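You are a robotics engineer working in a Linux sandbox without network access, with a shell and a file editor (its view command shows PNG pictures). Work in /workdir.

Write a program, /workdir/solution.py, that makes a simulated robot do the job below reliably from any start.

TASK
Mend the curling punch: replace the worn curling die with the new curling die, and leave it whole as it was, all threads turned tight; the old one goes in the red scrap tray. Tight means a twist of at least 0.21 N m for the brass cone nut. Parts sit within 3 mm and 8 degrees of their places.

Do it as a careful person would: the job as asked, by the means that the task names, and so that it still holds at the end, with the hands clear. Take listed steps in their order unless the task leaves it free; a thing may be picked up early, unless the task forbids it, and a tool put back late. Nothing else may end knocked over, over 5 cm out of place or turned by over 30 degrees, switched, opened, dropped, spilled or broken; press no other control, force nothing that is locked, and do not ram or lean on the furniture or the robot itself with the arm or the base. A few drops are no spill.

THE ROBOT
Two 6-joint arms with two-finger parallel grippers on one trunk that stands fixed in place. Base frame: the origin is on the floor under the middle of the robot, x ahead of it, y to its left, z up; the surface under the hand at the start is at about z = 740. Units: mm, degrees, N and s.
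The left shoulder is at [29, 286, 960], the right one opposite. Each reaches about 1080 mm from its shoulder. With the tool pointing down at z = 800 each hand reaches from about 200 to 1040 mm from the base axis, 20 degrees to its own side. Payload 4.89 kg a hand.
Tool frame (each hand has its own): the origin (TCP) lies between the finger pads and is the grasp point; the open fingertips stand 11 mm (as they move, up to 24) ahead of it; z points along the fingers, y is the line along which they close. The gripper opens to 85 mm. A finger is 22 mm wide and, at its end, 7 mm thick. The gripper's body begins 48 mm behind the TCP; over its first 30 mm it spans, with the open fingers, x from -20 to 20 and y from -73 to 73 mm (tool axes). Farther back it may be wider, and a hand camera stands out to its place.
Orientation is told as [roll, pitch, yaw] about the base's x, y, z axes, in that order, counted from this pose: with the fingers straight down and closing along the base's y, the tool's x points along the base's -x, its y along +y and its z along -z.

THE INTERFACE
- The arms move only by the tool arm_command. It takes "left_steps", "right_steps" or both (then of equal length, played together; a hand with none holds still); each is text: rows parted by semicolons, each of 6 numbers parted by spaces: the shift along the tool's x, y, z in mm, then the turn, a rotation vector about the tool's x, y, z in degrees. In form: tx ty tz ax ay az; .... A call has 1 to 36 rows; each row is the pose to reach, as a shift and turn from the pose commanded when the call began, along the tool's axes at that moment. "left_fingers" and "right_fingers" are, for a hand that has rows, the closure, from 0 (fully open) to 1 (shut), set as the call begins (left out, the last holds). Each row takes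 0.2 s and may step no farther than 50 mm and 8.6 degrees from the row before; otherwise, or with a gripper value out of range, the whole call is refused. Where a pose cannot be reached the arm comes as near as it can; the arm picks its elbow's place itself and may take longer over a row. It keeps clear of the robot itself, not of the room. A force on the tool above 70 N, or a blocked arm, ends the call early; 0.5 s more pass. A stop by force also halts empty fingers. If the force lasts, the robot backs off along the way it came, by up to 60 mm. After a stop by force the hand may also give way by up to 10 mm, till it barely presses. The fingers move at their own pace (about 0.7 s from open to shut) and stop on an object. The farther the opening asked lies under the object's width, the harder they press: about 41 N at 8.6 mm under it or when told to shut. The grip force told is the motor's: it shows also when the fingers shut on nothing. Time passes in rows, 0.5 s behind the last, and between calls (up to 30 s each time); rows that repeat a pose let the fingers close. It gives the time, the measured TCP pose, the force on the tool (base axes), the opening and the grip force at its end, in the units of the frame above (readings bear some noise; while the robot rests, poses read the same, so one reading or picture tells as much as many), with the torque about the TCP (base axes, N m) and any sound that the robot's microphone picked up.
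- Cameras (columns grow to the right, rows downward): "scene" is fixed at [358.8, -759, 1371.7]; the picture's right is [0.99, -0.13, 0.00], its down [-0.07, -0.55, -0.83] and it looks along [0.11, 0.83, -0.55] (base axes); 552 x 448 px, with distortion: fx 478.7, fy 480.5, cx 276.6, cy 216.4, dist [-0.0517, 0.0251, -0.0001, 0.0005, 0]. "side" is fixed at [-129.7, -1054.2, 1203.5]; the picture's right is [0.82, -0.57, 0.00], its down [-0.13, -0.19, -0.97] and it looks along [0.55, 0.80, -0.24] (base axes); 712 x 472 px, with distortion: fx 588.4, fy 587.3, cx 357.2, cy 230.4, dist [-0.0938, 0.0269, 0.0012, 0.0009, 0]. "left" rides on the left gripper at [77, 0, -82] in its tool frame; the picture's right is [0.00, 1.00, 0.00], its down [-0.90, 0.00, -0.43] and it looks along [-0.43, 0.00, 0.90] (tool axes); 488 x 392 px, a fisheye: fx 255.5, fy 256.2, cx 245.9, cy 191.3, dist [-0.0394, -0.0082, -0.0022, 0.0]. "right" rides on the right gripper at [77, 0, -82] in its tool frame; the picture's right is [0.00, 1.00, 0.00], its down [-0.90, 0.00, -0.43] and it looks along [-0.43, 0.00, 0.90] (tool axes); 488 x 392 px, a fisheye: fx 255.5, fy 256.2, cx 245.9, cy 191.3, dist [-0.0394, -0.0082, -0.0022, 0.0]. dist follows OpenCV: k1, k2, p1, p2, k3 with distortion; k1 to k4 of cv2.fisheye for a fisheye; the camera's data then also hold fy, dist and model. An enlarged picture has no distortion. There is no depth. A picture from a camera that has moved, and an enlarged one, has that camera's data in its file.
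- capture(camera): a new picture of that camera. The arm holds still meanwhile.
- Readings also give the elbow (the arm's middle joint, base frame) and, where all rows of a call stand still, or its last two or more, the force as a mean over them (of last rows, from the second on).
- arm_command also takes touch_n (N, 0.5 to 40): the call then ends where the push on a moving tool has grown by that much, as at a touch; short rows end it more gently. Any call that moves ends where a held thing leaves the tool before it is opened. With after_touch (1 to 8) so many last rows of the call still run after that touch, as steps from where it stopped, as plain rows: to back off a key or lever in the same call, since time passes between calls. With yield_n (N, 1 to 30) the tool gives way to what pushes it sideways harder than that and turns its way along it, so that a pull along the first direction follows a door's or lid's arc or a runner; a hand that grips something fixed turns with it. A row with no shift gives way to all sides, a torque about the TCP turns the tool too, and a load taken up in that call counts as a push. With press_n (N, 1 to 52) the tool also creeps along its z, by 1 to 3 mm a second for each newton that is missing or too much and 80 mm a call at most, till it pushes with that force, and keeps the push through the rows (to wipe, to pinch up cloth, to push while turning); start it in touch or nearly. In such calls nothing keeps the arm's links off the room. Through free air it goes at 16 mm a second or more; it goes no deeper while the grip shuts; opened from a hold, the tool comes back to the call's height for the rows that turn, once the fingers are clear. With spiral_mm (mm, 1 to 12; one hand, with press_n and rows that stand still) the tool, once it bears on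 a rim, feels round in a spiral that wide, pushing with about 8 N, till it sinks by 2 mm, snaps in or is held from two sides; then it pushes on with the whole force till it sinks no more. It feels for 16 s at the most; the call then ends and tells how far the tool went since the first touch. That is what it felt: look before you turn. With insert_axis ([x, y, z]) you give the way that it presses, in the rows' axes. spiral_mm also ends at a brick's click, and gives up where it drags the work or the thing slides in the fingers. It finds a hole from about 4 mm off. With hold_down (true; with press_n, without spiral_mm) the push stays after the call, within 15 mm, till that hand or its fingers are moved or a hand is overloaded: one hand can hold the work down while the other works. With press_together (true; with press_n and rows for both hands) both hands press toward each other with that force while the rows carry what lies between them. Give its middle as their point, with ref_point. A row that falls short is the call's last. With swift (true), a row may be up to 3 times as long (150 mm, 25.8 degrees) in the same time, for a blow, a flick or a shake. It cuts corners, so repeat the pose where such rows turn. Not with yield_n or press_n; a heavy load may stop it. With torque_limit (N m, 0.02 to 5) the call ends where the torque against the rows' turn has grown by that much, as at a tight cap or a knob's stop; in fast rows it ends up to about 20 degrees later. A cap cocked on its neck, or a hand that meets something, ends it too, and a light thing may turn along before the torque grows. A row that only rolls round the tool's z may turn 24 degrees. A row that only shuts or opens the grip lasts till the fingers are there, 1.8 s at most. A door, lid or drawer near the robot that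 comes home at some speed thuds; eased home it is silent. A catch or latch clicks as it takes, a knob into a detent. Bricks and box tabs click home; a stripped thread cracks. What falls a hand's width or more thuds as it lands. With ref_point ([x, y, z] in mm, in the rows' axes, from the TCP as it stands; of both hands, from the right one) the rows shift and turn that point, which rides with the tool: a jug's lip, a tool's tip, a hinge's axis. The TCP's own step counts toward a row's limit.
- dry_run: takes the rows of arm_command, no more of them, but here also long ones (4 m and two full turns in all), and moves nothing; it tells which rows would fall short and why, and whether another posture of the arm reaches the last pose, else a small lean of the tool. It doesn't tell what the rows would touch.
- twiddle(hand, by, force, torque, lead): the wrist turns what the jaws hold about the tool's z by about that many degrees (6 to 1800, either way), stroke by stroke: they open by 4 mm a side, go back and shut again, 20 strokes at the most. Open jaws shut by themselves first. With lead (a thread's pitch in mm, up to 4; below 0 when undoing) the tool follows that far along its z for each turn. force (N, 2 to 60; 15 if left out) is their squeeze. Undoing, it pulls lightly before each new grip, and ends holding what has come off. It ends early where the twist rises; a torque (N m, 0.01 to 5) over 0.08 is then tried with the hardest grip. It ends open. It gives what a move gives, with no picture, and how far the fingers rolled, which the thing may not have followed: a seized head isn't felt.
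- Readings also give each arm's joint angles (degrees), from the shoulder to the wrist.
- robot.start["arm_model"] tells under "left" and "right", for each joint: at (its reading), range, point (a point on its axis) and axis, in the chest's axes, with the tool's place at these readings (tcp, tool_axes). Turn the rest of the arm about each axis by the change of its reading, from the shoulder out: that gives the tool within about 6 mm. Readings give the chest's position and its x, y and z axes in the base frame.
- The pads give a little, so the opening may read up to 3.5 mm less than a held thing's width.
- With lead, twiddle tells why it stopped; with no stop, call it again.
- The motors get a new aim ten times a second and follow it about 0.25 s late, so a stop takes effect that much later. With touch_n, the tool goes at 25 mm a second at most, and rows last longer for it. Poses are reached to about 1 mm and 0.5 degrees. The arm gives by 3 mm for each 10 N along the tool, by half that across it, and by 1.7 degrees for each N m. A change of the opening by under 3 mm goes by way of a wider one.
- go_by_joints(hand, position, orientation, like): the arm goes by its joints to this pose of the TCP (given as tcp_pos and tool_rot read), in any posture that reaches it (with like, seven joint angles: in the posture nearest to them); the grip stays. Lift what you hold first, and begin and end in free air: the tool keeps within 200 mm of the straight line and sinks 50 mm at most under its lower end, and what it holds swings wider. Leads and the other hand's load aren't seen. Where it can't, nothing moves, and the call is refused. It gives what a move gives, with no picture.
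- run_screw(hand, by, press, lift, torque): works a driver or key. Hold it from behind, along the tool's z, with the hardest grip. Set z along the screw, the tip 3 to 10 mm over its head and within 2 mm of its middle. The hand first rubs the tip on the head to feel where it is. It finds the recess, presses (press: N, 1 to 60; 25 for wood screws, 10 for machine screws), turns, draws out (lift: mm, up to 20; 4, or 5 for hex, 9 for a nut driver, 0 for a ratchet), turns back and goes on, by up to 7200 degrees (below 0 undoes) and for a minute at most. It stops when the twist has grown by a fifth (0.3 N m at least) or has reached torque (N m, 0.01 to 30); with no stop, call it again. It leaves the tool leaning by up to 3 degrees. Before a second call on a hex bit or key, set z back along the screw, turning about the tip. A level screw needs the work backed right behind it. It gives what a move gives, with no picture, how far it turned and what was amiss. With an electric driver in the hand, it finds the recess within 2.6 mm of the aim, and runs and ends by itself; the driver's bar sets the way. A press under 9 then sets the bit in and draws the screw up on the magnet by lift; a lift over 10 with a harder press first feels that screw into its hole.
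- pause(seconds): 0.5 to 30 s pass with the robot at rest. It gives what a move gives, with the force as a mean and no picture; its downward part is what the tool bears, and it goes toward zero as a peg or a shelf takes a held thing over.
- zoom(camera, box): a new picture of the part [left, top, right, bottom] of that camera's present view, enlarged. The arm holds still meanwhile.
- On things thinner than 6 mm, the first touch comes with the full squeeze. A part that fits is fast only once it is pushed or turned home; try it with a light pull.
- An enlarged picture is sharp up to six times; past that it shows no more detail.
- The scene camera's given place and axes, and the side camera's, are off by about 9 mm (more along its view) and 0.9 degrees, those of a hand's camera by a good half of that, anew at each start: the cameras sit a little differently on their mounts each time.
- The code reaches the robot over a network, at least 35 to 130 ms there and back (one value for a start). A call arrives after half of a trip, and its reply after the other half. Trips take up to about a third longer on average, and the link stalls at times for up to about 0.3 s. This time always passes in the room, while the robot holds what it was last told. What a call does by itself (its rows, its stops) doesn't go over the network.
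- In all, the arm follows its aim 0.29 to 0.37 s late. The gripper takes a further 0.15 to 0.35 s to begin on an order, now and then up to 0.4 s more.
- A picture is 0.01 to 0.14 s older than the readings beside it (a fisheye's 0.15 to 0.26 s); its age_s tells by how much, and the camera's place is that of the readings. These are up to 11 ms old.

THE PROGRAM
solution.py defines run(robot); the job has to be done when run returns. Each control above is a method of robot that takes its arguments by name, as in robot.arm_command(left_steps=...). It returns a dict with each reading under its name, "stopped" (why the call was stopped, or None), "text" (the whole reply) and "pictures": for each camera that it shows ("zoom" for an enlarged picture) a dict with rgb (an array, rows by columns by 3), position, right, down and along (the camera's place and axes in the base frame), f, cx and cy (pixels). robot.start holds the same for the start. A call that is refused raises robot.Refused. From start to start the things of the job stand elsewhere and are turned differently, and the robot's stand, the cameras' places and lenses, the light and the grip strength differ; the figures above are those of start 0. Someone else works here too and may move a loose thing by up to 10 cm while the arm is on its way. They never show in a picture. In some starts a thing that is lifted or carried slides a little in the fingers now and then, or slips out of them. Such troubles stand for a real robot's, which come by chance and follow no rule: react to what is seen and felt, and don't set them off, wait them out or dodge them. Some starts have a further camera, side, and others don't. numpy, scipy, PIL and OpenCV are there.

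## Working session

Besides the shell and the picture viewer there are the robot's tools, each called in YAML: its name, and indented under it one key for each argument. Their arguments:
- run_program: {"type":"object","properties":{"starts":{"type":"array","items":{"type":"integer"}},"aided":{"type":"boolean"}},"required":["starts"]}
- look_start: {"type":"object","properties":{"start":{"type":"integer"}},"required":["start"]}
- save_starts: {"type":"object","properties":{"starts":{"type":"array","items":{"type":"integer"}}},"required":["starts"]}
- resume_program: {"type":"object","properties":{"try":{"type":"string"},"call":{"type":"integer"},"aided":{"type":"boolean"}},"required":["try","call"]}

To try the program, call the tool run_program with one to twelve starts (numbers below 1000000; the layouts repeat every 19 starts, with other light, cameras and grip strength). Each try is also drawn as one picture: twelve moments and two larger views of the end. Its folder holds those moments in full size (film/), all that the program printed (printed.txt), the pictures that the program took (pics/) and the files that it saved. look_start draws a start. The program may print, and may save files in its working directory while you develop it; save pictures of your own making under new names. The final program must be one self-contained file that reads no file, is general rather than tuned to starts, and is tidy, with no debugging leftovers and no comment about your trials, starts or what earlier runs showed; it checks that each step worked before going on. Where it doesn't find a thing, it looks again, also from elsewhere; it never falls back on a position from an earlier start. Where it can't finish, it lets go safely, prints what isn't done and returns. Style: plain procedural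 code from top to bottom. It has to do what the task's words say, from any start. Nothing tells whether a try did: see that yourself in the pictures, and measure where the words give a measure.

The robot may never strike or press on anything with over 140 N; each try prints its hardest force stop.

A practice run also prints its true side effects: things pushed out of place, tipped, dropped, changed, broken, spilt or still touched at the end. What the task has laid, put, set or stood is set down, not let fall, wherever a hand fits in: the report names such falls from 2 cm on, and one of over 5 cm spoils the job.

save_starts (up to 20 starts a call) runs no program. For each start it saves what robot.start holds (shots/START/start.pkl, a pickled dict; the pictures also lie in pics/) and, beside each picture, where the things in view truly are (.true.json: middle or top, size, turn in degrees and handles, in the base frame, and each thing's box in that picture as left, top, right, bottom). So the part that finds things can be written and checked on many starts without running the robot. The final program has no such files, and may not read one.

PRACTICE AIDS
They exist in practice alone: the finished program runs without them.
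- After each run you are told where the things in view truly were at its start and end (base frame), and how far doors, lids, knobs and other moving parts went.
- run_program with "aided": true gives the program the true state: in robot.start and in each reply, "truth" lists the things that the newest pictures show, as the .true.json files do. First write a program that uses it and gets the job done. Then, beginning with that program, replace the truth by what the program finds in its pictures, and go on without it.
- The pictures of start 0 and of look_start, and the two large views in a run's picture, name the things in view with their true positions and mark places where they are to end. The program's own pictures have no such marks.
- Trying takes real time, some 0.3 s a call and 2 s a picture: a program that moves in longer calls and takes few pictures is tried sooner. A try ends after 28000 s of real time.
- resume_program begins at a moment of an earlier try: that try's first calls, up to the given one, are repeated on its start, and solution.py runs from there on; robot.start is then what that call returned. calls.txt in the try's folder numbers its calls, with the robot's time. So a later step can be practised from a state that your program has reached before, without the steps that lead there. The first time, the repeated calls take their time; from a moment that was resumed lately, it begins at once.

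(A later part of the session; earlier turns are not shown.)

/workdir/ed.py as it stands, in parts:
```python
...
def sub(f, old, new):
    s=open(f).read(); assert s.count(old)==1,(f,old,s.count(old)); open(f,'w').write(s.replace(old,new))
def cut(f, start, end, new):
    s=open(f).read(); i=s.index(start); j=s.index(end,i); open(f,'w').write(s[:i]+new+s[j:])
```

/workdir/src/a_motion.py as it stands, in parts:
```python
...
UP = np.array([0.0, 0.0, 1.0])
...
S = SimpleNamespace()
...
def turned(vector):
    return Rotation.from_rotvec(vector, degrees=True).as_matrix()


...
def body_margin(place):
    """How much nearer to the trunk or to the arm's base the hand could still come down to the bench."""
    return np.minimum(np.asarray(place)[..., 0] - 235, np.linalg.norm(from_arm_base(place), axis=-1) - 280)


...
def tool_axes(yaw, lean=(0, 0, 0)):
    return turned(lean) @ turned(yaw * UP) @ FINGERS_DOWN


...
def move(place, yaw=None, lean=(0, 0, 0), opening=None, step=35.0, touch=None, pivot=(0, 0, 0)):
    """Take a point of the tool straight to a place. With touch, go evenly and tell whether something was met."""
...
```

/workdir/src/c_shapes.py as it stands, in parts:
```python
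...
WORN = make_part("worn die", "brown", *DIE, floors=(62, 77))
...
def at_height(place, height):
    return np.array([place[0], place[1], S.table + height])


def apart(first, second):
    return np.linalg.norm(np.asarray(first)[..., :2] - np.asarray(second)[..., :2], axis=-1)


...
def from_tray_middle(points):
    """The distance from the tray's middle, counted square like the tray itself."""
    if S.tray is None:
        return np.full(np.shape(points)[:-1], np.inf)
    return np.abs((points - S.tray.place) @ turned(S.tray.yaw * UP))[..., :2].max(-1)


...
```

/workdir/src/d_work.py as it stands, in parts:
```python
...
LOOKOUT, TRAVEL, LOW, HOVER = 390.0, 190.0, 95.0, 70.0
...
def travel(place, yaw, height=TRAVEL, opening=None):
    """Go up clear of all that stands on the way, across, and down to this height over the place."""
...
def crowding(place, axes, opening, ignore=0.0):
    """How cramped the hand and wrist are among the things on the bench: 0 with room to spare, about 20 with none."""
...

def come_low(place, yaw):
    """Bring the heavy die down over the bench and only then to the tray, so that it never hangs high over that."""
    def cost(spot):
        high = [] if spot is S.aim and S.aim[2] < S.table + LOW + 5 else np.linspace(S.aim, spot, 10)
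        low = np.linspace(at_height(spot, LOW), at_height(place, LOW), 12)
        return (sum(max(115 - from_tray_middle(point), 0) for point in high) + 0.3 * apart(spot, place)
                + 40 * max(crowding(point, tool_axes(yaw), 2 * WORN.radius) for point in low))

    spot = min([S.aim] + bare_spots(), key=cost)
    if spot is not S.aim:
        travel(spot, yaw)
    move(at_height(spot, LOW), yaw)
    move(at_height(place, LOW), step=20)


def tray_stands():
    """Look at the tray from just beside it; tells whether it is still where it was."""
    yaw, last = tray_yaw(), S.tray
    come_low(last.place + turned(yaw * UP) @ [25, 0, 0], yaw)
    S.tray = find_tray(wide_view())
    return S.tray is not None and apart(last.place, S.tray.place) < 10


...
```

```bash
cd /workdir && cat src/b_vision.py src/c_shapes.py; cat src/dev.py src/x_part.py src/x_r53.py src/x_fall.py; cat t24.py
```

```text
# ---------------------------------------------------------------- colours and edges

def sample(image, pixels):
    """Image values at these pixels; zero outside the picture."""
    pixels = np.asarray(pixels, np.float32)
    values = cv2.remap(image, pixels.reshape(-1, pixels.shape[-2], 2), None, cv2.INTER_LINEAR)
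    return values.reshape(pixels.shape[:-1] + image.shape[2:])


def grid(centre, half, pitch):
    steps = np.arange(-half, half + pitch / 2, pitch)
    x, y = np.meshgrid(steps, steps, indexing="ij")
    return np.stack([x, y, np.zeros_like(x)], -1) + centre


def band(values, low, high, soft):
    return np.clip(np.minimum(values - low, high - values) / soft + 0.5, 0, 1)


def colours(view):
    """How much each pixel looks like each material, with the bench's green as the reference."""
    if "colours" not in view.known:
        image = cv2.GaussianBlur(view.rgb.astype(np.float32), (0, 0), 0.7)
        logs, glare = np.log(image + 4), band(image[..., :2].min(-1), 240, 999, 10)
        red, blue, light = logs[..., 0] - logs[..., 1], logs[..., 2] - logs[..., 1], logs[..., 1]
        bench = (red < -0.1) & (red > -0.4) & (blue < -0.02) & (blue > -0.35) & (light > 3.7)
        if bench.mean() > 0.02:
            red, blue = red - np.median(red[bench]) - 0.2, blue - np.median(blue[bench]) - 0.165
        light = light - (np.median(light[bench]) if bench.mean() > 0.02 else 4.6)
        found = {
            "green": band(red, -0.42, -0.1, 0.04) * band(blue, -0.38, -0.04, 0.04) * band(light, -1.1, 0.6, 0.2),
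            "pale": band(red, -0.1, 0.2, 0.05) * band(blue, -0.42, 0.16, 0.05) * band(light, -0.5, 9, 0.3),
            "steel": band(red, -0.1, 0.1, 0.05) * band(blue, -0.09, 0.16, 0.05) * band(light, -0.5, 9, 0.3),
            "cream": band(red, -0.07, 0.2, 0.05) * band(blue, -0.42, -0.13, 0.06) * band(light, -0.35, 9, 0.3),
            "brass": band(red, -0.02, 0.4, 0.05) * band(blue, -3, -0.3, 0.12) * band(light, -0.5, 9, 0.3),
            "brown": band(red, 0.15, 0.62, 0.1) * band(blue, -0.8, -0.12, 0.06) * band(light, -3, -0.05, 0.3),
            "red": band(red, 0.42, 9, 0.1) * band(blue, -0.18, 0.2, 0.06) * band(light + red, -0.7, 9, 0.3)}
        for name, share in (("pale", 1), ("steel", 0.7), ("brass", 0.7), ("cream", 0.35)):
            found[name] = np.maximum(found[name], share * glare)
        view.known["colours"] = found
    return view.known["colours"]


def slopes(view, blur):
    """The colour gradients along a close view's columns and rows, blurred over so many mm."""
    if ("slopes", blur) not in view.known:
        sigma = max(blur * view.scale, 0.8)
        image = cv2.GaussianBlur(np.sqrt(view.rgb.astype(np.float32) + 4), (0, 0), sigma)
        view.known["slopes", blur] = [cv2.Sobel(image, cv2.CV_32F, *way, scale=sigma / 8) for way in ((1, 0), (0, 1))]
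    return view.known["slopes", blur]


def edge_field(view, blur):
    """Each pixel's edge direction as a doubled angle, of length near 1 on a clear edge."""
    if ("field", blur) not in view.known:
        across, down = slopes(view, blur)
        xx, yy, xy = (across ** 2).sum(-1), (down ** 2).sum(-1), (across * down).sum(-1)
        view.known["field", blur] = np.dstack([xx - yy, 2 * xy]) / (xx + yy + 0.04)[..., None]
    return view.known["field", blur]


def circle(radius, height):
    """Edges are rows of a point and the way the edge runs there."""
    angles = np.linspace(0, 2 * np.pi, int(24 + 1.5 * radius), endpoint=False)
    cos, sin = np.cos(angles), np.sin(angles)
    return np.stack([np.c_[radius * cos, radius * sin, height + 0 * cos], np.c_[-sin, cos, 0 * cos]], 1)


def line(start, end, count):
    """The middle stretch of a straight edge."""
    way = np.subtract(end, start)
    return np.array([[start + t * way, way / np.linalg.norm(way)] for t in np.linspace(0.125, 0.875, count)])


def hexagon(across, height):
    """It has a corner on the x axis."""
    corners = [turned(angle * UP) @ [across / np.sqrt(3), 0, height] for angle in range(0, 361, 60)]
    return np.concatenate([line(start, end, 9) for start, end in zip(corners, corners[1:])])


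def placed(edges, centre, axes=np.eye(3)):
    return edges @ axes.T + [centre, np.zeros(3)]


def normals(view, edges):
    way = project(view, edges[:, 0] + edges[:, 1]) - project(view, edges[:, 0] - edges[:, 1])
    return way[:, ::-1] * [1, -1] / (np.linalg.norm(way, axis=1, keepdims=True) + 1e-6)


def agreement(view, edges, shifts=np.zeros(3), blur=0.25, weights=None):
    """How well the picture's edges run along these edges (up to 1), for each shift of them."""
    normal = normals(view, edges)
    wanted = np.c_[normal[:, 0] ** 2 - normal[:, 1] ** 2, 2 * normal[:, 0] * normal[:, 1]]
    seen = sample(edge_field(view, blur), project(view, edges[:, 0] + np.reshape(shifts, (-1, 1, 3))))
    return np.average(np.einsum("spk,pk->sp", seen, wanted), axis=1, weights=weights)


def best_shift(view, edges, shifts, blur):
    scores = agreement(view, edges, shifts, blur)
    return scores.max(), np.reshape(shifts, (-1, 3))[scores.argmax()]


def nearest_edges(view, edges, reach):
    """Where the picture's edges lie beside these: pixels, their normals, and weights per pixel."""
    normal, steps = normals(view, edges), np.linspace(-reach, reach, 41) * view.scale
    pixels = project(view, edges[:, 0])[:, None] + steps[:, None] * normal[:, None]
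    across, down = (sample(slope, pixels) for slope in slopes(view, 0.12))
    strength = np.linalg.norm(across * normal[:, None, :1] + down * normal[:, None, 1:], axis=-1)
    peak = strength == ndimage.maximum_filter1d(strength, 3, axis=1)
    peak[:, [0, -1]] = False
    strength = strength * peak * np.exp(-0.7 * (steps / steps[-1]) ** 2)
    best = strength.max(1)
    return pixels[np.arange(len(edges)), strength.argmax(1)], normal, best / (best + 0.15) / view.scale


def fit_edges(view, edges, middle, axes, spread, frame=np.eye(3), reaches=(0.9, 0.5)):
    """Shift and turn a shape till its edges lie on the picture's; spread: how far it may, along the frame's axes."""
    def pose(change):
        return middle + frame @ change[:3], turned(frame @ change[3:]) @ axes

    change = np.zeros(6)
    for reach in reaches:
        pixels, normal, weight = nearest_edges(view, placed(edges, *pose(change)), reach)

        def misfit(trial):
            off = ((project(view, placed(edges, *pose(trial))[:, 0]) - pixels) * normal).sum(1) * weight / 0.15
            return np.r_[off / np.sqrt(np.sqrt(1 + off ** 2)), trial / spread]

        change = least_squares(misfit, change, max_nfev=15).x
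    return pose(change)


# ---------------------------------------------------------------- the things of the job

STUD_TIP = 128.5
PLATE = 10.0
TRAY_FLOOR, TRAY_RIM = 4.0, 22.0


def make_part(name, colour, side, rings, hexagons, floors):
    """A round part. side (from the bottom up), rings and hexagons are its edges, by size and height over its middle.

    floors: the heights at which it can rest on the spindle, its seat first.
    """
    side = np.array(side, float)
    return SimpleNamespace(
        name=name, colour=colour, side=side, radius=side[:, 0].max(), half=side[-1, 1],
        bore=min([radius for radius, _ in rings] + [across / np.sqrt(3) for across, _ in hexagons]),
        circles=np.concatenate([circle(*ring) for ring in [*side, *rings]]),
        flats=np.reshape([hexagon(*hole) for hole in hexagons], (-1, 2, 3)),
        floors=floors, seat=floors[0] + side[-1, 1], opening=2 * side[:, 0].max() + 18, pose=None, place=None)


DIE = ([(28.2, -8), (29, -7.2), (29, 7.5), (28.5, 8)], [(22.28, 8), (26.15, 8)], [(18.8, 8), (18.8, -6.4), (22, -8)])
NEW = make_part("new die", "steel", *DIE, floors=(62, 77))
WORN = make_part("worn die", "brown", *DIE, floors=(62, 77))
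CONE = make_part("pilot cone", "cream", [(21, -17), (22, -16), (18.9, 15.8), (17.53, 17)],
                 [(7.1, 17), (6.32, 16.1), (6.32, -16.1), (7.1, -17)], [], floors=(78, 109))
NUT = make_part("brass cone nut", "brass", [(11.1, -9), (11.1, -3), (15.5, -1.9), (15.5, 7.5), (11, 9)],
                [(5.6, 9), (4.5, 7.8), (4.5, -7.8), (5.6, -9)], [], floors=(112, 119))


def at_height(place, height):
    return np.array([place[0], place[1], S.table + height])


def apart(first, second):
    return np.linalg.norm(np.asarray(first)[..., :2] - np.asarray(second)[..., :2], axis=-1)


def heading(vector):
    return np.degrees(np.arctan2(vector[1], vector[0]))


def seen_from_above(view, points):
    """The materials at these points; 'seen' tells which are not hidden by the hand or its load."""
    pixels, local = project(view, points), (points - view.position) @ view.axes
    seen = sample(np.ones(view.rgb.shape[:2], np.float32), pixels) > 0.99
    seen &= local[..., 1] < (-0.04 if S.held else 0.12) * local[..., 2]
    return dict({name: sample(image, pixels) * seen for name, image in colours(view).items()}, seen=seen)


def mean_over(image, mask):
    return cv2.filter2D(image.astype(np.float32), -1, (mask / mask.sum()).astype(np.float32),
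                        borderType=cv2.BORDER_CONSTANT)


def peaks(points, scores, least, spacing, most=4):
    """The best few places, best first."""
    found, scores = [], scores.copy()
    while len(found) < most and scores.max() > least:
        found.append(points[np.unravel_index(scores.argmax(), scores.shape)])
        scores[apart(points, found[-1]) < spacing] = 0
    return found


def punch_likeness(view, feet):
    """For each place on the bench: does the view show brass over cream over brown over steel there?"""
    facing = np.arctan2(*np.moveaxis((view.position - feet)[..., 1::-1], -1, 0))
    layers = {"brass": [(9, 130), (14, 124)], "cream": [(19.5, 106), (21, 90)],
              "brown": [(27, 78), (29, 71)], "steel": [(33, 8), (20, 25)]}
    score = 1.0
    for colour, rings in layers.items():
        points = [feet + np.stack([radius * np.cos(facing + turn), radius * np.sin(facing + turn),
                                   0 * facing + height], -1) for radius, height in rings for turn in (-0.8, 0, 0.8)]
        found = np.mean([sample(colours(view)[colour], project(view, p)) for p in points], 0)
        score = score * (found + (0.4 if colour == "steel" else 0.01))
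    return score


def punch_guesses(views, around, reach):
    feet = grid(at_height(around, 0), reach, 4)
    scores = [ndimage.gaussian_filter(ndimage.maximum_filter(punch_likeness(view, feet), 5), 2) for view in views]
    return peaks(feet, np.sum(scores, 0), 0.03, 50)


def find_stud(view, guess, reach):
    """The stud's tip, a grey disc in the middle of the brass nut; None if it does not show."""
    points = grid(guess, reach + 11, 0.25)
    logs = np.log(sample(view.rgb.astype(np.float32), project(view, points)) + 4)
    yellow = band(logs[..., 1] - logs[..., 2], 0.2, 9, 0.15) * band(logs[..., 0] - logs[..., 1], -0.05, 0.45, 0.1)
    radii = apart(grid(np.zeros(3), 10, 0.25), np.zeros(3))
    found = peaks(points, mean_over(yellow, (radii > 4) & (radii < 10)) - mean_over(yellow, radii < 2.6), 0.6, 99)
    if not found:
        return None
    score, shift = best_shift(view, placed(circle(3, 0), found[0]), grid(np.zeros(3), 1.8, 0.2), 0.25)
    if score < 0.6:
        return None
    return fit_edges(view, circle(3, 0), found[0] + shift, np.eye(3), [1, 1, 0.01, 0.01, 0.01, 0.01])[0]


def find_seat(view):
    """The turn of the bare hexagon that carries the die; None if it does not show."""
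    foot, shifts = at_height(S.stud, 0), grid(np.zeros(3), 0.8, 0.2)
    edges, tries = np.concatenate([hexagon(18, 62), hexagon(18, 73), hexagon(15, 76.5)]), []
    for spin in range(0, 60, 2):
        axes = turned(spin * UP)
        near = edges[edges[:, 0, :2] @ ((view.position - foot) @ axes)[:2] > 0]
        tries.append((*best_shift(view, placed(near, foot, axes), shifts, 0.25), near, axes))
    match, shift, near, axes = max(tries, key=lambda t: t[0])
    if match < 0.55:
        return None
    return heading(fit_edges(view, near, foot + shift, axes, [0.5, 0.5, 0.5, 0.01, 0.01, 2])[1][:, 0])


def find_tray(view):
    """The tray's middle and yaw; None if too little of it shows."""
    points = grid(at_height(S.stud, 11), 330, 2)
    looks, offsets = seen_from_above(view, points), grid(np.zeros(3), 90, 2)
    best = (0.3, None)
    for yaw in range(0, 90, 3):
        size = np.abs(offsets @ turned(yaw * UP)).max(-1)
        scores = (mean_over(looks["red"] - looks["green"], size < 52)
                  - 0.5 * mean_over(looks["red"], (size > 53) & (size < 63)))
        if scores.max() > best[0]:
            best = scores.max(), SimpleNamespace(place=peaks(points, scores, 0, 999)[0], yaw=yaw)
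    return best[1]


def part_guesses(view, part):
    """Places where the view shows a patch of the part's colour and size."""
    points = grid(at_height(S.stud, 2 * part.half), 380, 2)
    looks, radii = seen_from_above(view, points), apart(grid(np.zeros(3), part.radius + 18, 2), np.zeros(3))
    own, ring = looks[part.colour], (radii > part.radius + 6) & (radii < part.radius + 18)
    scores = (mean_over(own, (radii > part.bore) & (radii < 0.8 * part.radius))
              * mean_over(0.4 + 0.6 * np.maximum(looks["green"], looks["red"]) - 0.4 * own, ring)
              * (1 - 0.3 * mean_over(own, radii < part.bore - 2)))
    return peaks(points, scores * (apart(points, S.stud) > 15 + part.radius), 0.1, part.radius + 20)


def outline(part, eye, flats=True):
    """The part's edges that show from this eye, both in the part's own axes."""
    edges = [part.circles, part.flats] if flats else [part.circles]
    longest = np.diff(part.side[:, 1]).argmax()
    (low_radius, low), (high_radius, high) = part.side[longest:longest + 2]
    slope = (high_radius - low_radius) / (high - low)
    grazing = (low_radius + slope * (eye[2] - low)) / max(np.hypot(*eye[:2]), 1)
    for sign in (-1, 1) if abs(grazing) < 1 else ():
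        axes = turned(np.degrees(np.arctan2(eye[1], eye[0]) + sign * np.arccos(grazing)) * UP)
        edges.append(line(axes @ [low_radius, 0, low], axes @ [high_radius, 0, high], int((high - low) / 1.5)))
    edges = np.concatenate(edges)
    sight = (eye - edges[:, 0]) / np.linalg.norm(eye)
    x, y, z = np.moveaxis(edges[:, 0] + np.multiply.outer(np.geomspace(1, 30, 14), sight), -1, 0)
    outer = np.interp(z, part.side[:, 1], part.side[:, 0], 0, 0) - 0.15
    return edges[~((np.hypot(x, y) > part.bore + 0.15) & (np.hypot(x, y) < outer)).any(0)]


def likeness(view, part, pose):
    """How well a pose suits the view: edges that fall together count once, and the colour must fill just the shape."""
    edges = placed(outline(part, (view.position - pose.middle) @ pose.axes), pose.middle, pose.axes)
    pixels = project(view, edges[:, 0])
    together = np.exp(-(apart(pixels[:, None], pixels) / view.scale / 1.5) ** 2).sum(1)
    shape = np.zeros(view.rgb.shape[:2], np.uint8)
    cv2.fillConvexPoly(shape, cv2.convexHull(np.int32(pixels.round())), 1)
    rims = [band(cv2.distanceTransform(side, cv2.DIST_L2, 3) / view.scale, 0.4, 2, 0.2) for side in (shape, 1 - shape)]
    fill, within, outside = (np.average(colours(view)[part.colour], weights=area + 1e-9) for area in [shape] + rims)
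    match = agreement(view, edges, blur=0.4, weights=1 / together)[0]
    return (match + 0.4 * (within - outside)) * band(fill, 0.5, 9, 0.2)


def rough_pose(view, part, middle, axes, shifts):
    """The part turned like this, at the shift that suits the view best."""
    edges = outline(part, (view.position - middle) @ axes, flats=False)
    match, shift = best_shift(view, placed(edges, middle, axes), shifts, 0.55)
    return SimpleNamespace(middle=middle + shift, axes=axes, match=match)


def fine_pose(view, part, pose, spread, frame=np.eye(3)):
    """Settle a rough pose on the view's edges, and find the turn of a die's hole."""
    middle, axes = pose.middle, pose.axes
    edges = outline(part, (view.position - middle) @ axes, flats=False)
    middle, axes = fit_edges(view, edges, middle, axes, spread, frame, reaches=(1.3, 0.8))
    if len(part.flats):
        axes = max((axes @ turned(spin * UP) for spin in range(0, 60, 3)), key=lambda trial: agreement(
            view, placed(outline(part, (view.position - middle) @ trial), middle, trial), blur=0.4)[0])
    edges = outline(part, (view.position - middle) @ axes)
    middle, axes = fit_edges(view, edges, middle, axes, spread, frame, reaches=(0.7, 0.5))
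    return SimpleNamespace(middle=middle, axes=axes, match=agreement(view, placed(edges, middle, axes), blur=0.4)[0])


def rest_height(part, axis):
    """Of the part's middle over what it rests on."""
    return max(part.side[:, 0] * np.hypot(*axis[:2]) - part.side[:, 1] * axis[2])


def fit_resting(view, part, guess, floors, reach, tilts):
    """The pose that suits the view best, of a part that rests near the guess with its axis at one of these tilts."""
    shifts, poses = grid(np.zeros(3), reach, 1.0), []
    for tilt in tilts:
        count = 1 + int(np.sin(np.radians(tilt)) * (48 if abs(tilt - 90) < 10 else 24))
        stances = [turned(360 * k / count * UP) @ turned([0, tilt, 0]) for k in range(count)]
        for floor in floors:
            middle = at_height(guess, floor + rest_height(part, stances[0][:, 2]))
            tries = [rough_pose(view, part, middle, axes, shifts) for axes in stances]
            matches = np.array([pose.match for pose in tries])
            tops = np.flatnonzero(matches == ndimage.maximum_filter1d(matches, 3, mode="wrap"))
            give = 4 if tilt % 180 else 0.05
            poses += [fine_pose(view, part, tries[k], [1.5, 1.5, give / 8, give, give, 4])
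                      for k in sorted(tops, key=lambda k: -matches[k])[:3]]
    for pose in poses:
        pose.match = likeness(view, part, pose)
    return max(poses, key=lambda pose: pose.match)


def fit_held(view, part, expected):
    """The same for the part in the fingers, in the tool's frame: it may have slid or swung between the pads."""
    place, frame = view.tool
    slide = fingertip(2 * part.radius) + rest_height(part, expected.axes[:, 2]) - expected.middle[2]
    shifts = np.outer(np.arange(-8, max(slide, 4), 0.6), frame[:, 2])
    tries = []
    for tilt in range(-21, 22, 3):
        for across in np.arange(-8, 8.1, 0.8):
            middle = place + frame @ (expected.middle + [across, 0, 0])
            pose = rough_pose(view, part, middle, frame @ turned([0, tilt, 0]) @ expected.axes, shifts)
            tries.append((pose.match - 0.003 * abs(tilt) - 0.015 * abs(across), pose))
    pose = fine_pose(view, part, max(tries, key=lambda t: t[0])[1], [0.3, 0.7, 1.5, 0.3, 3, 3], frame)
    pose.middle, pose.axes = (pose.middle - place) @ frame, frame.T @ pose.axes
    return pose


def from_tray_middle(points):
    """The distance from the tray's middle, counted square like the tray itself."""
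    if S.tray is None:
        return np.full(np.shape(points)[:-1], np.inf)
    return np.abs((points - S.tray.place) @ turned(S.tray.yaw * UP))[..., :2].max(-1)


def map_bench(view):
    """Bring up to date where the bench is bare, and how high the things on it may be (the leaflet leans back)."""
    bench = S.bench
    bench.points = grid(at_height(S.stud, 0), 380, 4)
    looks = seen_from_above(view, bench.points)
    bench.seen = looks["seen"] | bench.seen
    bench.bare = np.where(looks["seen"], looks["green"] > 0.3, bench.bare)
    bench.pale = np.where(looks["seen"], looks["pale"] > 0.4, bench.pale)
    bench.room = 4 * ndimage.distance_transform_edt(bench.bare)
    from_stud, from_tray = apart(bench.points, S.stud), from_tray_middle(bench.points)
    nearest_seen = tuple(ndimage.distance_transform_edt(~bench.seen, return_indices=True)[1])
    pale = ndimage.binary_propagation(ndimage.binary_dilation(bench.bare, iterations=2) & bench.pale,
                                      mask=bench.pale[nearest_seen] & (from_stud > 66))
    pale = ndimage.binary_closing(np.pad(pale, 12, "edge"), iterations=12)[12:-12, 12:-12]
    leaning = np.minimum(20 + 2.4 * 4 * ndimage.distance_transform_edt(~bench.bare), 270)
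    heights = np.where(pale & (from_stud > 66), leaning, 24) * ~bench.bare[nearest_seen]
    bench.heights = np.select([from_stud < 17, from_stud < 24, from_stud < 31, from_tray < 44, from_tray < 52],
                              [STUD_TIP + 2, 114, 80, 0, TRAY_RIM], heights)
    bench.known = (from_stud < 31) | (from_tray < 52)


def height_at(place):
    return S.bench.heights.flat[apart(S.bench.points, place).argmin()]


# ---- development harness
import pickle as _pk, time as _tm, builtins as _bi, sys as _sys, traceback as _tb
def _short(ts):
    return ' | '.join('%s %d %d %d y%d t%d' % (t['name'][:5], *t['centre'], t['yaw'], t['tilt']) for t in ts or [] if 'centre' in t and ('cone' in t['name'] or 'die' in t['name'] or 'tray' in t['name']))
class _Proxy:
    def __init__(s, robot):
        s._r = robot; s.start = robot.start; s.Refused = robot.Refused; s.truth = robot.start.get('truth'); s.n = 0
        s.f = open('log.txt', 'w'); s.t0 = _tm.time()
        _pk.dump(dict(robot.start), open('start.pkl', 'wb'))
    def __getattr__(s, name):
        def call(**kw):
            r = getattr(s._r, name)(**kw); s.n += 1
            fr = _sys._getframe(1); names = []
            while fr and len(names) < 6:
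                if fr.f_code.co_name not in ('send', 'call', 'run', '<module>', '<listcomp>', '<genexpr>') and not fr.f_code.co_name.startswith('_'): names.append(fr.f_code.co_name)
                fr = fr.f_back
            h = getattr(S, 'hand', 'left') or 'left'
            if r.get('truth') and r.get('pictures'): s.truth = r['truth']
            who = '<'.join(names[:4])
            if name in ('zoom', 'capture'):
                pic = list(r['pictures'].values())[0]
                st = {k: v for k, v in S.__dict__.items() if k in ('mount', 'stud', 'table', 'tray', 'seat_spin', 'hold')}
                _pk.dump(dict(pic=pic, who=names, reply={k: v for k, v in S.reply.items() if k not in ('pictures', 'truth')}, truth=r.get('truth'), hand=h, camera=kw['camera'], mount=getattr(S, 'mount', None), state=st, held=S.held and S.held.name), open('v%03d.pkl' % s.n, 'wb'))
                s.f.write('#%d %s %s %s\n' % (s.n, name, who, _short(r.get('truth'))))
            elif name == 'dry_run': s.f.write('#%d dry %s %s\n' % (s.n, who, r['text'][:130]))
            elif name != 'pause' or 'tighten' in who or r.get('stopped') or 'sound' in r['text']:
                extra = [l for l in r['text'].split('\n') if not l.startswith(('left_', 'right_', 'chest', 'clock', 'left joints', 'right joints'))]
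                s.f.write('#%d %s t=%s p=%s r=%s F=%s T=%s w=%s g=%s %s\n' % (s.n, who, r.get('clock'), r.get(h + '_tcp_pos'), r.get(h + '_tool_rot'), r.get(h + '_ft_force'), r.get(h + '_ft_torque'), r.get(h + '_grip_width'), r.get(h + '_gripper_force'), ' '.join(extra).replace('the force on the tool changed by as much as was asked', 'TOUCH').split('; the commanded')[0][:200]))
            s.f.flush()
            return r
        return call
def log(*a):
    np.set_printoptions(precision=2, suppress=True, linewidth=200)
    _bi.print('   >>', *a, file=S.robot.f, flush=True)
def _fmt(r):
    if isinstance(r, SimpleNamespace): return ' '.join('%s=%s' % (k, _fmt(v[:, 2] if k == 'axes' else v)) for k, v in r.__dict__.items() if k not in ('part', 'pose') and not (k == 'axes' and hasattr(r, 'cost')))
    if isinstance(r, (list, tuple)): return '[' + ', '.join(_fmt(x) for x in r) + ']'
    if isinstance(r, (float, np.floating)): return '%.2f' % r
    if isinstance(r, np.ndarray): return str(np.round(r, 2).tolist())
    return str(r)
def _wrap(name, after=None):
    f = globals().get(name)
    if f is None: return
    def _w(*a, **k):
        r = f(*a, **k); log(name, *[x.name for x in a if hasattr(x, 'name')], _fmt(r), after() if after else ''); return r
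    _w.__name__ = name
    globals()[name] = _w
for _n in 'fit_resting fit_held find_tray part_guesses punch_guesses clear_yaw nut_height nut_holds scrapped choose_grip draw_from_walls'.split(): _wrap(_n)
_wrap('measure_stud', lambda: _fmt([S.stud, S.mount])); _wrap('measure_seat', lambda: _fmt(S.seat_spin))
def print(*a, **k):
    _bi.print(*a, **k); log('PRINT', *a)
_run = run
def run(robot):
    try: _run(_Proxy(robot))
    except Exception: _tb.print_exc(file=_sys.stdout)
    print('robot time', S.reply.get('clock'), 'real %.0f' % (_tm.time() - S.robot.t0))

def _run(robot):
    begin(robot)
    find_punch(); take_nut_off(); take_cone_off(); scrap_worn_die(); fit_new_die()

def _resume(robot):
    begin(robot)
    robot.start = _pk.load(open('/workdir/runs/031_start53/start.pkl', 'rb'))
    take_hand('left')
    S.stud, S.mount = np.array([384.73, 59.9, 868.74]), np.array([-4.71, -0.98, 5.41, 0.13, -0.48, 0.18])
    S.table = S.stud[2] - STUD_TIP; WORN.place = None
def _fall(height, where=None):
    if where is not None: move(at_height(where, 190))
    move(at_height(S.aim, height)); set_opening(76); print(S.reply['text'][-60:]); S.reply = S.robot.pause(seconds=2); lift()
def _run(robot):
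    _resume(robot)
    TEST

def _let_fall():
    survey(); pick(WORN); tray_stands(); travel(S.tray.place, tray_yaw())
    move(at_height(S.tray.place, 110)); release(75); lift(); WORN.place = None
def _run(robot):
    begin(robot); x = robot.start['left_tcp_pos'][1]
    find_punch(); take_nut_off(); take_cone_off()
    if abs(x - 405.2) < 2:
        print('A: fall, retake, lay flat'); _let_fall(); carry(WORN, put_in_tray)
    elif abs(x - 421) < 2:
        print('C: on edge, no fall'); survey(); pick(WORN)
        for spot, yaw in turning_places(WORN):
            if put_at(spot, yaw, 68): break
        quarter_turn(WORN, spot, [8, 29], TILTS); move(at_height(S.aim, 100), step=12); carry(WORN, put_in_tray)
    else:
        print('D: fall, bench, tray'); _let_fall(); carry(WORN, put_on_bench); carry(WORN, put_in_tray)
# the routes that come_low would take, on recorded surveys
from ana import *
import ana
ims=[]
for d in sorted(glob.glob('runs/024_*')+glob.glob('runs/027_*')+glob.glob('runs/031_*')+glob.glob('runs/021_*')):
    ns=[int(l.split()[0][1:]) for l in open(d+'/log.txt') if ' capture ' in l and 'survey' in l]
    if len(ns)<3: continue
    S.bench=SimpleNamespace(heights=None,seen=False,bare=False,pale=False)
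    for n in ns[:3]:
        v=load('%s/v%03d.pkl'%(d,n)); S.held=None; S.tray=find_tray(v); map_bench(v)
    S.held=WORN; S.hold=SimpleNamespace(axes=FINGERS_DOWN,middle=np.array([0,0,15.])); S.aim=at_height(S.stud,190); S.yaw=0.
    path=[S.aim]
    ana.travel=lambda p,y: path.append(at_height(p,190)); ana.move=lambda p,*a,**k: path.append(p)
    yaw=tray_yaw(); t0=time.time(); come_low(S.tray.place+turned(yaw*UP)@[25,0,0],yaw)
    low=np.linspace(path[-2],path[-1],30)
    print(d[5:],'yaw %d'%yaw,'high: nearest tray %.0f'%from_tray_middle(np.linspace(path[0],path[-2],30)).min(),'at stud %.0f'%from_tray_middle(S.stud),'low: nearest stud %.0f'%apart(low,S.stud).min(),'len %.0f'%apart(path[-2],path[-1]),'crowd %.1f'%max(crowding(p,tool_axes(yaw),58) for p in low),'%.1fs'%(time.time()-t0))
    im=v.rgb.copy()
    for a,b,c in ((path[0],path[-2],(255,255,0)),(path[-2],path[-1],(0,255,255))): draw(v,np.linspace(at_height(a,0),at_height(b,0),20),c,im)
    ims.append(im[:260,60:430])
save(ims[:16],'pics/m.png',4)
```

```bash
cd /workdir && cat ed.py ana.py && mkdir -p old/src_ctx7a && cp src/*.py old/src_ctx7a/ && ls runs | wc -l && ls runs | cut -d_ -f1 | sort | uniq -c | tr '\n' ' '; df -h /workdir | tail -1
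```

```text
A,B,C,D='src/a_motion.py','src/b_vision.py','src/c_shapes.py','src/d_work.py'
def sub(f, old, new):
    s=open(f).read(); assert s.count(old)==1,(f,old,s.count(old)); open(f,'w').write(s.replace(old,new))
def cut(f, start, end, new):
    s=open(f).read(); i=s.index(start); j=s.index(end,i); open(f,'w').write(s[:i]+new+s[j:])
import pickle,glob,sys,os,re,time
import numpy as np
for f in sorted(glob.glob('/workdir/src/[a-h]_*.py')): exec(compile(open(f).read(),f,'exec'))
np.set_printoptions(precision=2,suppress=True,linewidth=180)
S.mount=np.zeros(6); S.table=740.; S.held=None
N={'brass cone nut':NUT,'nylon pilot cone':CONE,'new curling die':NEW,'worn curling die':WORN}
def log(*a): pass
_st={}
def start_of(f):
    n=int(re.search(r'start(\d+)',f).group(1)); d=os.path.dirname(f)
    p=d+'/start.pkl' if os.path.exists(d+'/start.pkl') else '/workdir/shots/%d/start.pkl'%n
    if p not in _st: _st[p]=pickle.load(open(p,'rb'))
    return _st[p]
def load(f,state=True):
    d=pickle.load(open(f,'rb')); S.robot=SimpleNamespace(start=start_of(f))
    S.reply=d['reply']; S.hand=d['hand']; v=as_view(d['pic'],d.get('camera',d['hand'])==d['hand']); v.truth={t['name']:t for t in d['truth'] or []}; v.who=d['who']; v.mount=d['mount']; v.reply=d['reply']
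    if state and d.get('state'): S.__dict__.update(d['state'])
    v.held=d.get('held'); S.held=next((p for p in N.values() if p.name==v.held),None)
    v.file=f
    return v
def subject(v):
    """the part nearest the picture's middle"""
    best=None
    for name,t in v.truth.items():
        if name in N and 'centre' in t:
            c=np.array(t['centre']); u=np.linalg.norm(project(v,c)-244)
            if v.held: u=0 if N[name].name==v.held else 999
            elif apart(c,S.stud)<10: u=-c[2] if u<400 else 999
            if u<150 and (best is None or u<best[0]): best=(u,N[name],t)
    if best:
        v.scale=v.focal[0]/np.linalg.norm(np.array(best[2]['centre'])-v.position); return best[1:]
    return None,None
def save(ims,out,cols=4):
    ims=[np.clip(i,0,255).astype(np.uint8) for i in ims]; ims=[np.dstack([i]*3) if i.ndim==2 else i for i in ims]
    h=max(i.shape[0] for i in ims); w=max(i.shape[1] for i in ims); rows=(len(ims)+cols-1)//cols
    W=np.zeros((h*rows,w*cols,3),np.uint8)
    for k,i in enumerate(ims): W[h*(k//cols):h*(k//cols)+i.shape[0],w*(k%cols):w*(k%cols)+i.shape[1]]=i
    cv2.imwrite(out,W[...,::-1])
def draw(v,edges,col=(255,0,255),im=None):
    im=v.rgb.copy() if im is None else im
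    for u in project(v,edges[:,0] if edges.ndim==3 else edges): cv2.circle(im,(int(round(u[0])),int(round(u[1]))),1,col,-1)
    return im
def drawpose(v,p,r,text=''):
    im=draw(v,placed(outline(p,(v.position-r.middle)@r.axes),r.middle,r.axes)); cv2.putText(im,text,(3,14),0,0.5,(255,255,0),1); return im
105
      1 002       1 003       1 004       1 005       1 006       1 007       1 008       1 009       1 010       1 011       4 012       4 013       2 014      12 015       4 016       4 017       8 018       1 019       2 020       8 021       1 022       4 023       8 024       4 025      12 026       3 027       1 028       1 029       3 030       2 031       1 032       1 033       1 034       1 035       1 036       1 037       1 038 /dev/vda        252G  5.8G   76G   8% /
```

```bash
cd /workdir && python3 - <<'E'
from ed import *
cut(D,'def come_low(place, yaw):','def tray_stands():','''def carry_low(place, yaw):
    """Come down near by, over the open bench, and take the heavy die to this place at a small height."""
    def cost(spot):
        room = S.bench.room.flat[apart(S.bench.points, spot).argmin()]
        over_tray = np.maximum(110 - from_tray_middle(np.linspace(S.aim, spot, 8)), 0).sum()
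        return over_tray + 2 * max(50 - room, 0) + 3 * max(20 - body_margin(spot), 0) + 0.5 * apart(spot, place)

    def cramped(spot):
        way = np.linspace(at_height(spot, LOW), at_height(place, LOW), 12)
        return max(crowding(point, tool_axes(yaw), 2 * WORN.radius) for point in way)

    if S.aim[2] > S.table + LOW + 5 or cramped(S.aim) > 2:
        spots = [S.aim + turned(angle * UP) @ [out, 0, 0] for out in (5, 80, 110) for angle in range(0, 360, 15)]
        spot = next((spot for spot in sorted(spots, key=cost) if cramped(spot) < 2), place)
        travel(spot, yaw)
        move(at_height(spot, LOW))
    move(at_height(place, LOW), yaw, step=20)


''')
sub(D,'come_low(last.place','carry_low(last.place')
E
sed -i 's/come_low/carry_low/g; s/runs\/021_\*.)):/runs\/021_*'"'"')+glob.glob('"'"'runs\/018_*'"'"')+glob.glob('"'"'runs\/015_*'"'"')):/' t24.py; sed -i "s/ims\[:16\]/ims[:20]/" t24.py; python3 t24.py
```

```text
015_start19 yaw -14 high: nearest tray 110 at stud 128 low: nearest stud 73 len 185 crowd 1.7 0.9s
015_start20 yaw -29 high: nearest tray 106 at stud 125 low: nearest stud 93 len 169 crowd 0.0 0.5s
015_start21 yaw 29 high: nearest tray 37 at stud 90 low: nearest stud 104 len 27 crowd 1.2 6.5s
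015_start22 yaw -45 high: nearest tray 111 at stud 132 low: nearest stud 79 len 140 crowd 0.0 0.5s
015_start24 yaw -29 high: nearest tray 114 at stud 142 low: nearest stud 103 len 160 crowd 0.0 0.5s
015_start25 yaw -8 high: nearest tray 81 at stud 92 low: nearest stud 107 len 67 crowd 0.9 3.3s
015_start26 yaw 33 high: nearest tray 107 at stud 130 low: nearest stud 83 len 148 crowd 0.0 0.8s
015_start27 yaw -23 high: nearest tray 103 at stud 143 low: nearest stud 109 len 137 crowd 0.0 0.5s
015_start28 yaw 24 high: nearest tray 75 at stud 90 low: nearest stud 97 len 114 crowd 0.0 1.3s
015_start29 yaw 45 high: nearest tray 110 at stud 110 low: nearest stud 59 len 126 crowd 0.0 1.2s
015_start30 yaw 62 high: nearest tray 122 at stud 122 low: nearest stud 63 len 133 crowd 0.2 1.0s
018_start31 yaw -30 high: nearest tray 105 at stud 133 low: nearest stud 105 len 145 crowd 0.0 0.7s
018_start32 yaw -26 high: nearest tray 102 at stud 102 low: nearest stud 107 len 108 crowd 0.0 0.6s
018_start33 yaw 21 high: nearest tray 104 at stud 104 low: nearest stud 68 len 105 crowd 1.1 1.7s
018_start34 yaw 65 high: nearest tray 116 at stud 127 low: nearest stud 103 len 109 crowd 0.0 0.5s
018_start35 yaw -54 high: nearest tray 85 at stud 132 low: nearest stud 102 len 99 crowd 2.4 1.6s
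018_start36 yaw 35 high: nearest tray 116 at stud 134 low: nearest stud 80 len 161 crowd 0.0 0.4s
018_start37 yaw 23 high: nearest tray 113 at stud 152 low: nearest stud 102 len 129 crowd 0.0 0.6s
018_start38 yaw -14 high: nearest tray 98 at stud 126 low: nearest stud 106 len 92 crowd 1.4 1.0s
021_start34 yaw 66 high: nearest tray 116 at stud 127 low: nearest stud 103 len 109 crowd 0.0 0.6s
021_start39 yaw -30 high: nearest tray 106 at stud 125 low: nearest stud 93 len 169 crowd 0.0 0.6s
021_start40 yaw 29 high: nearest tray 36 at stud 90 low: nearest stud 105 len 25 crowd 0.8 7.7s
021_start41 yaw 45 high: nearest tray 105 at stud 132 low: nearest stud 83 len 154 crowd 0.0 0.4s
021_start42 yaw -17 high: nearest tray 101 at stud 101 low: nearest stud 108 len 118 crowd 0.0 0.5s
021_start43 yaw -30 high: nearest tray 114 at stud 142 low: nearest stud 103 len 160 crowd 0.0 0.6s
021_start44 yaw -9 high: nearest tray 81 at stud 92 low: nearest stud 107 len 67 crowd 0.9 3.4s
024_start31 yaw -30 high: nearest tray 105 at stud 133 low: nearest stud 105 len 145 crowd 0.0 0.4s
024_start45 yaw 35 high: nearest tray 114 at stud 131 low: nearest stud 83 len 150 crowd 0.0 0.5s
024_start46 yaw -24 high: nearest tray 103 at stud 143 low: nearest stud 109 len 137 crowd 0.0 0.5s
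024_start47 yaw -66 high: nearest tray 91 at stud 91 low: nearest stud 71 len 129 crowd 1.5 0.5s
024_start48 yaw 45 high: nearest tray 110 at stud 110 low: nearest stud 69 len 148 crowd 0.0 0.5s
024_start49 yaw -27 high: nearest tray 119 at stud 123 low: nearest stud 70 len 161 crowd 0.0 1.1s
024_start50 yaw -29 high: nearest tray 107 at stud 135 low: nearest stud 105 len 147 crowd 0.0 0.4s
024_start51 yaw -26 high: nearest tray 101 at stud 101 low: nearest stud 107 len 106 crowd 0.0 0.6s
027_start59 yaw 29 high: nearest tray 36 at stud 90 low: nearest stud 105 len 25 crowd 0.8 7.3s
027_start61 yaw -17 high: nearest tray 101 at stud 101 low: nearest stud 108 len 118 crowd 0.0 0.4s
027_start63 yaw -9 high: nearest tray 81 at stud 92 low: nearest stud 107 len 67 crowd 0.9 3.3s
031_start53 yaw -24 high: nearest tray 115 at stud 126 low: nearest stud 110 len 98 crowd 0.0 0.5s
031_start56 yaw 24 high: nearest tray 112 at stud 151 low: nearest stud 102 len 129 crowd 0.0 0.4s
```

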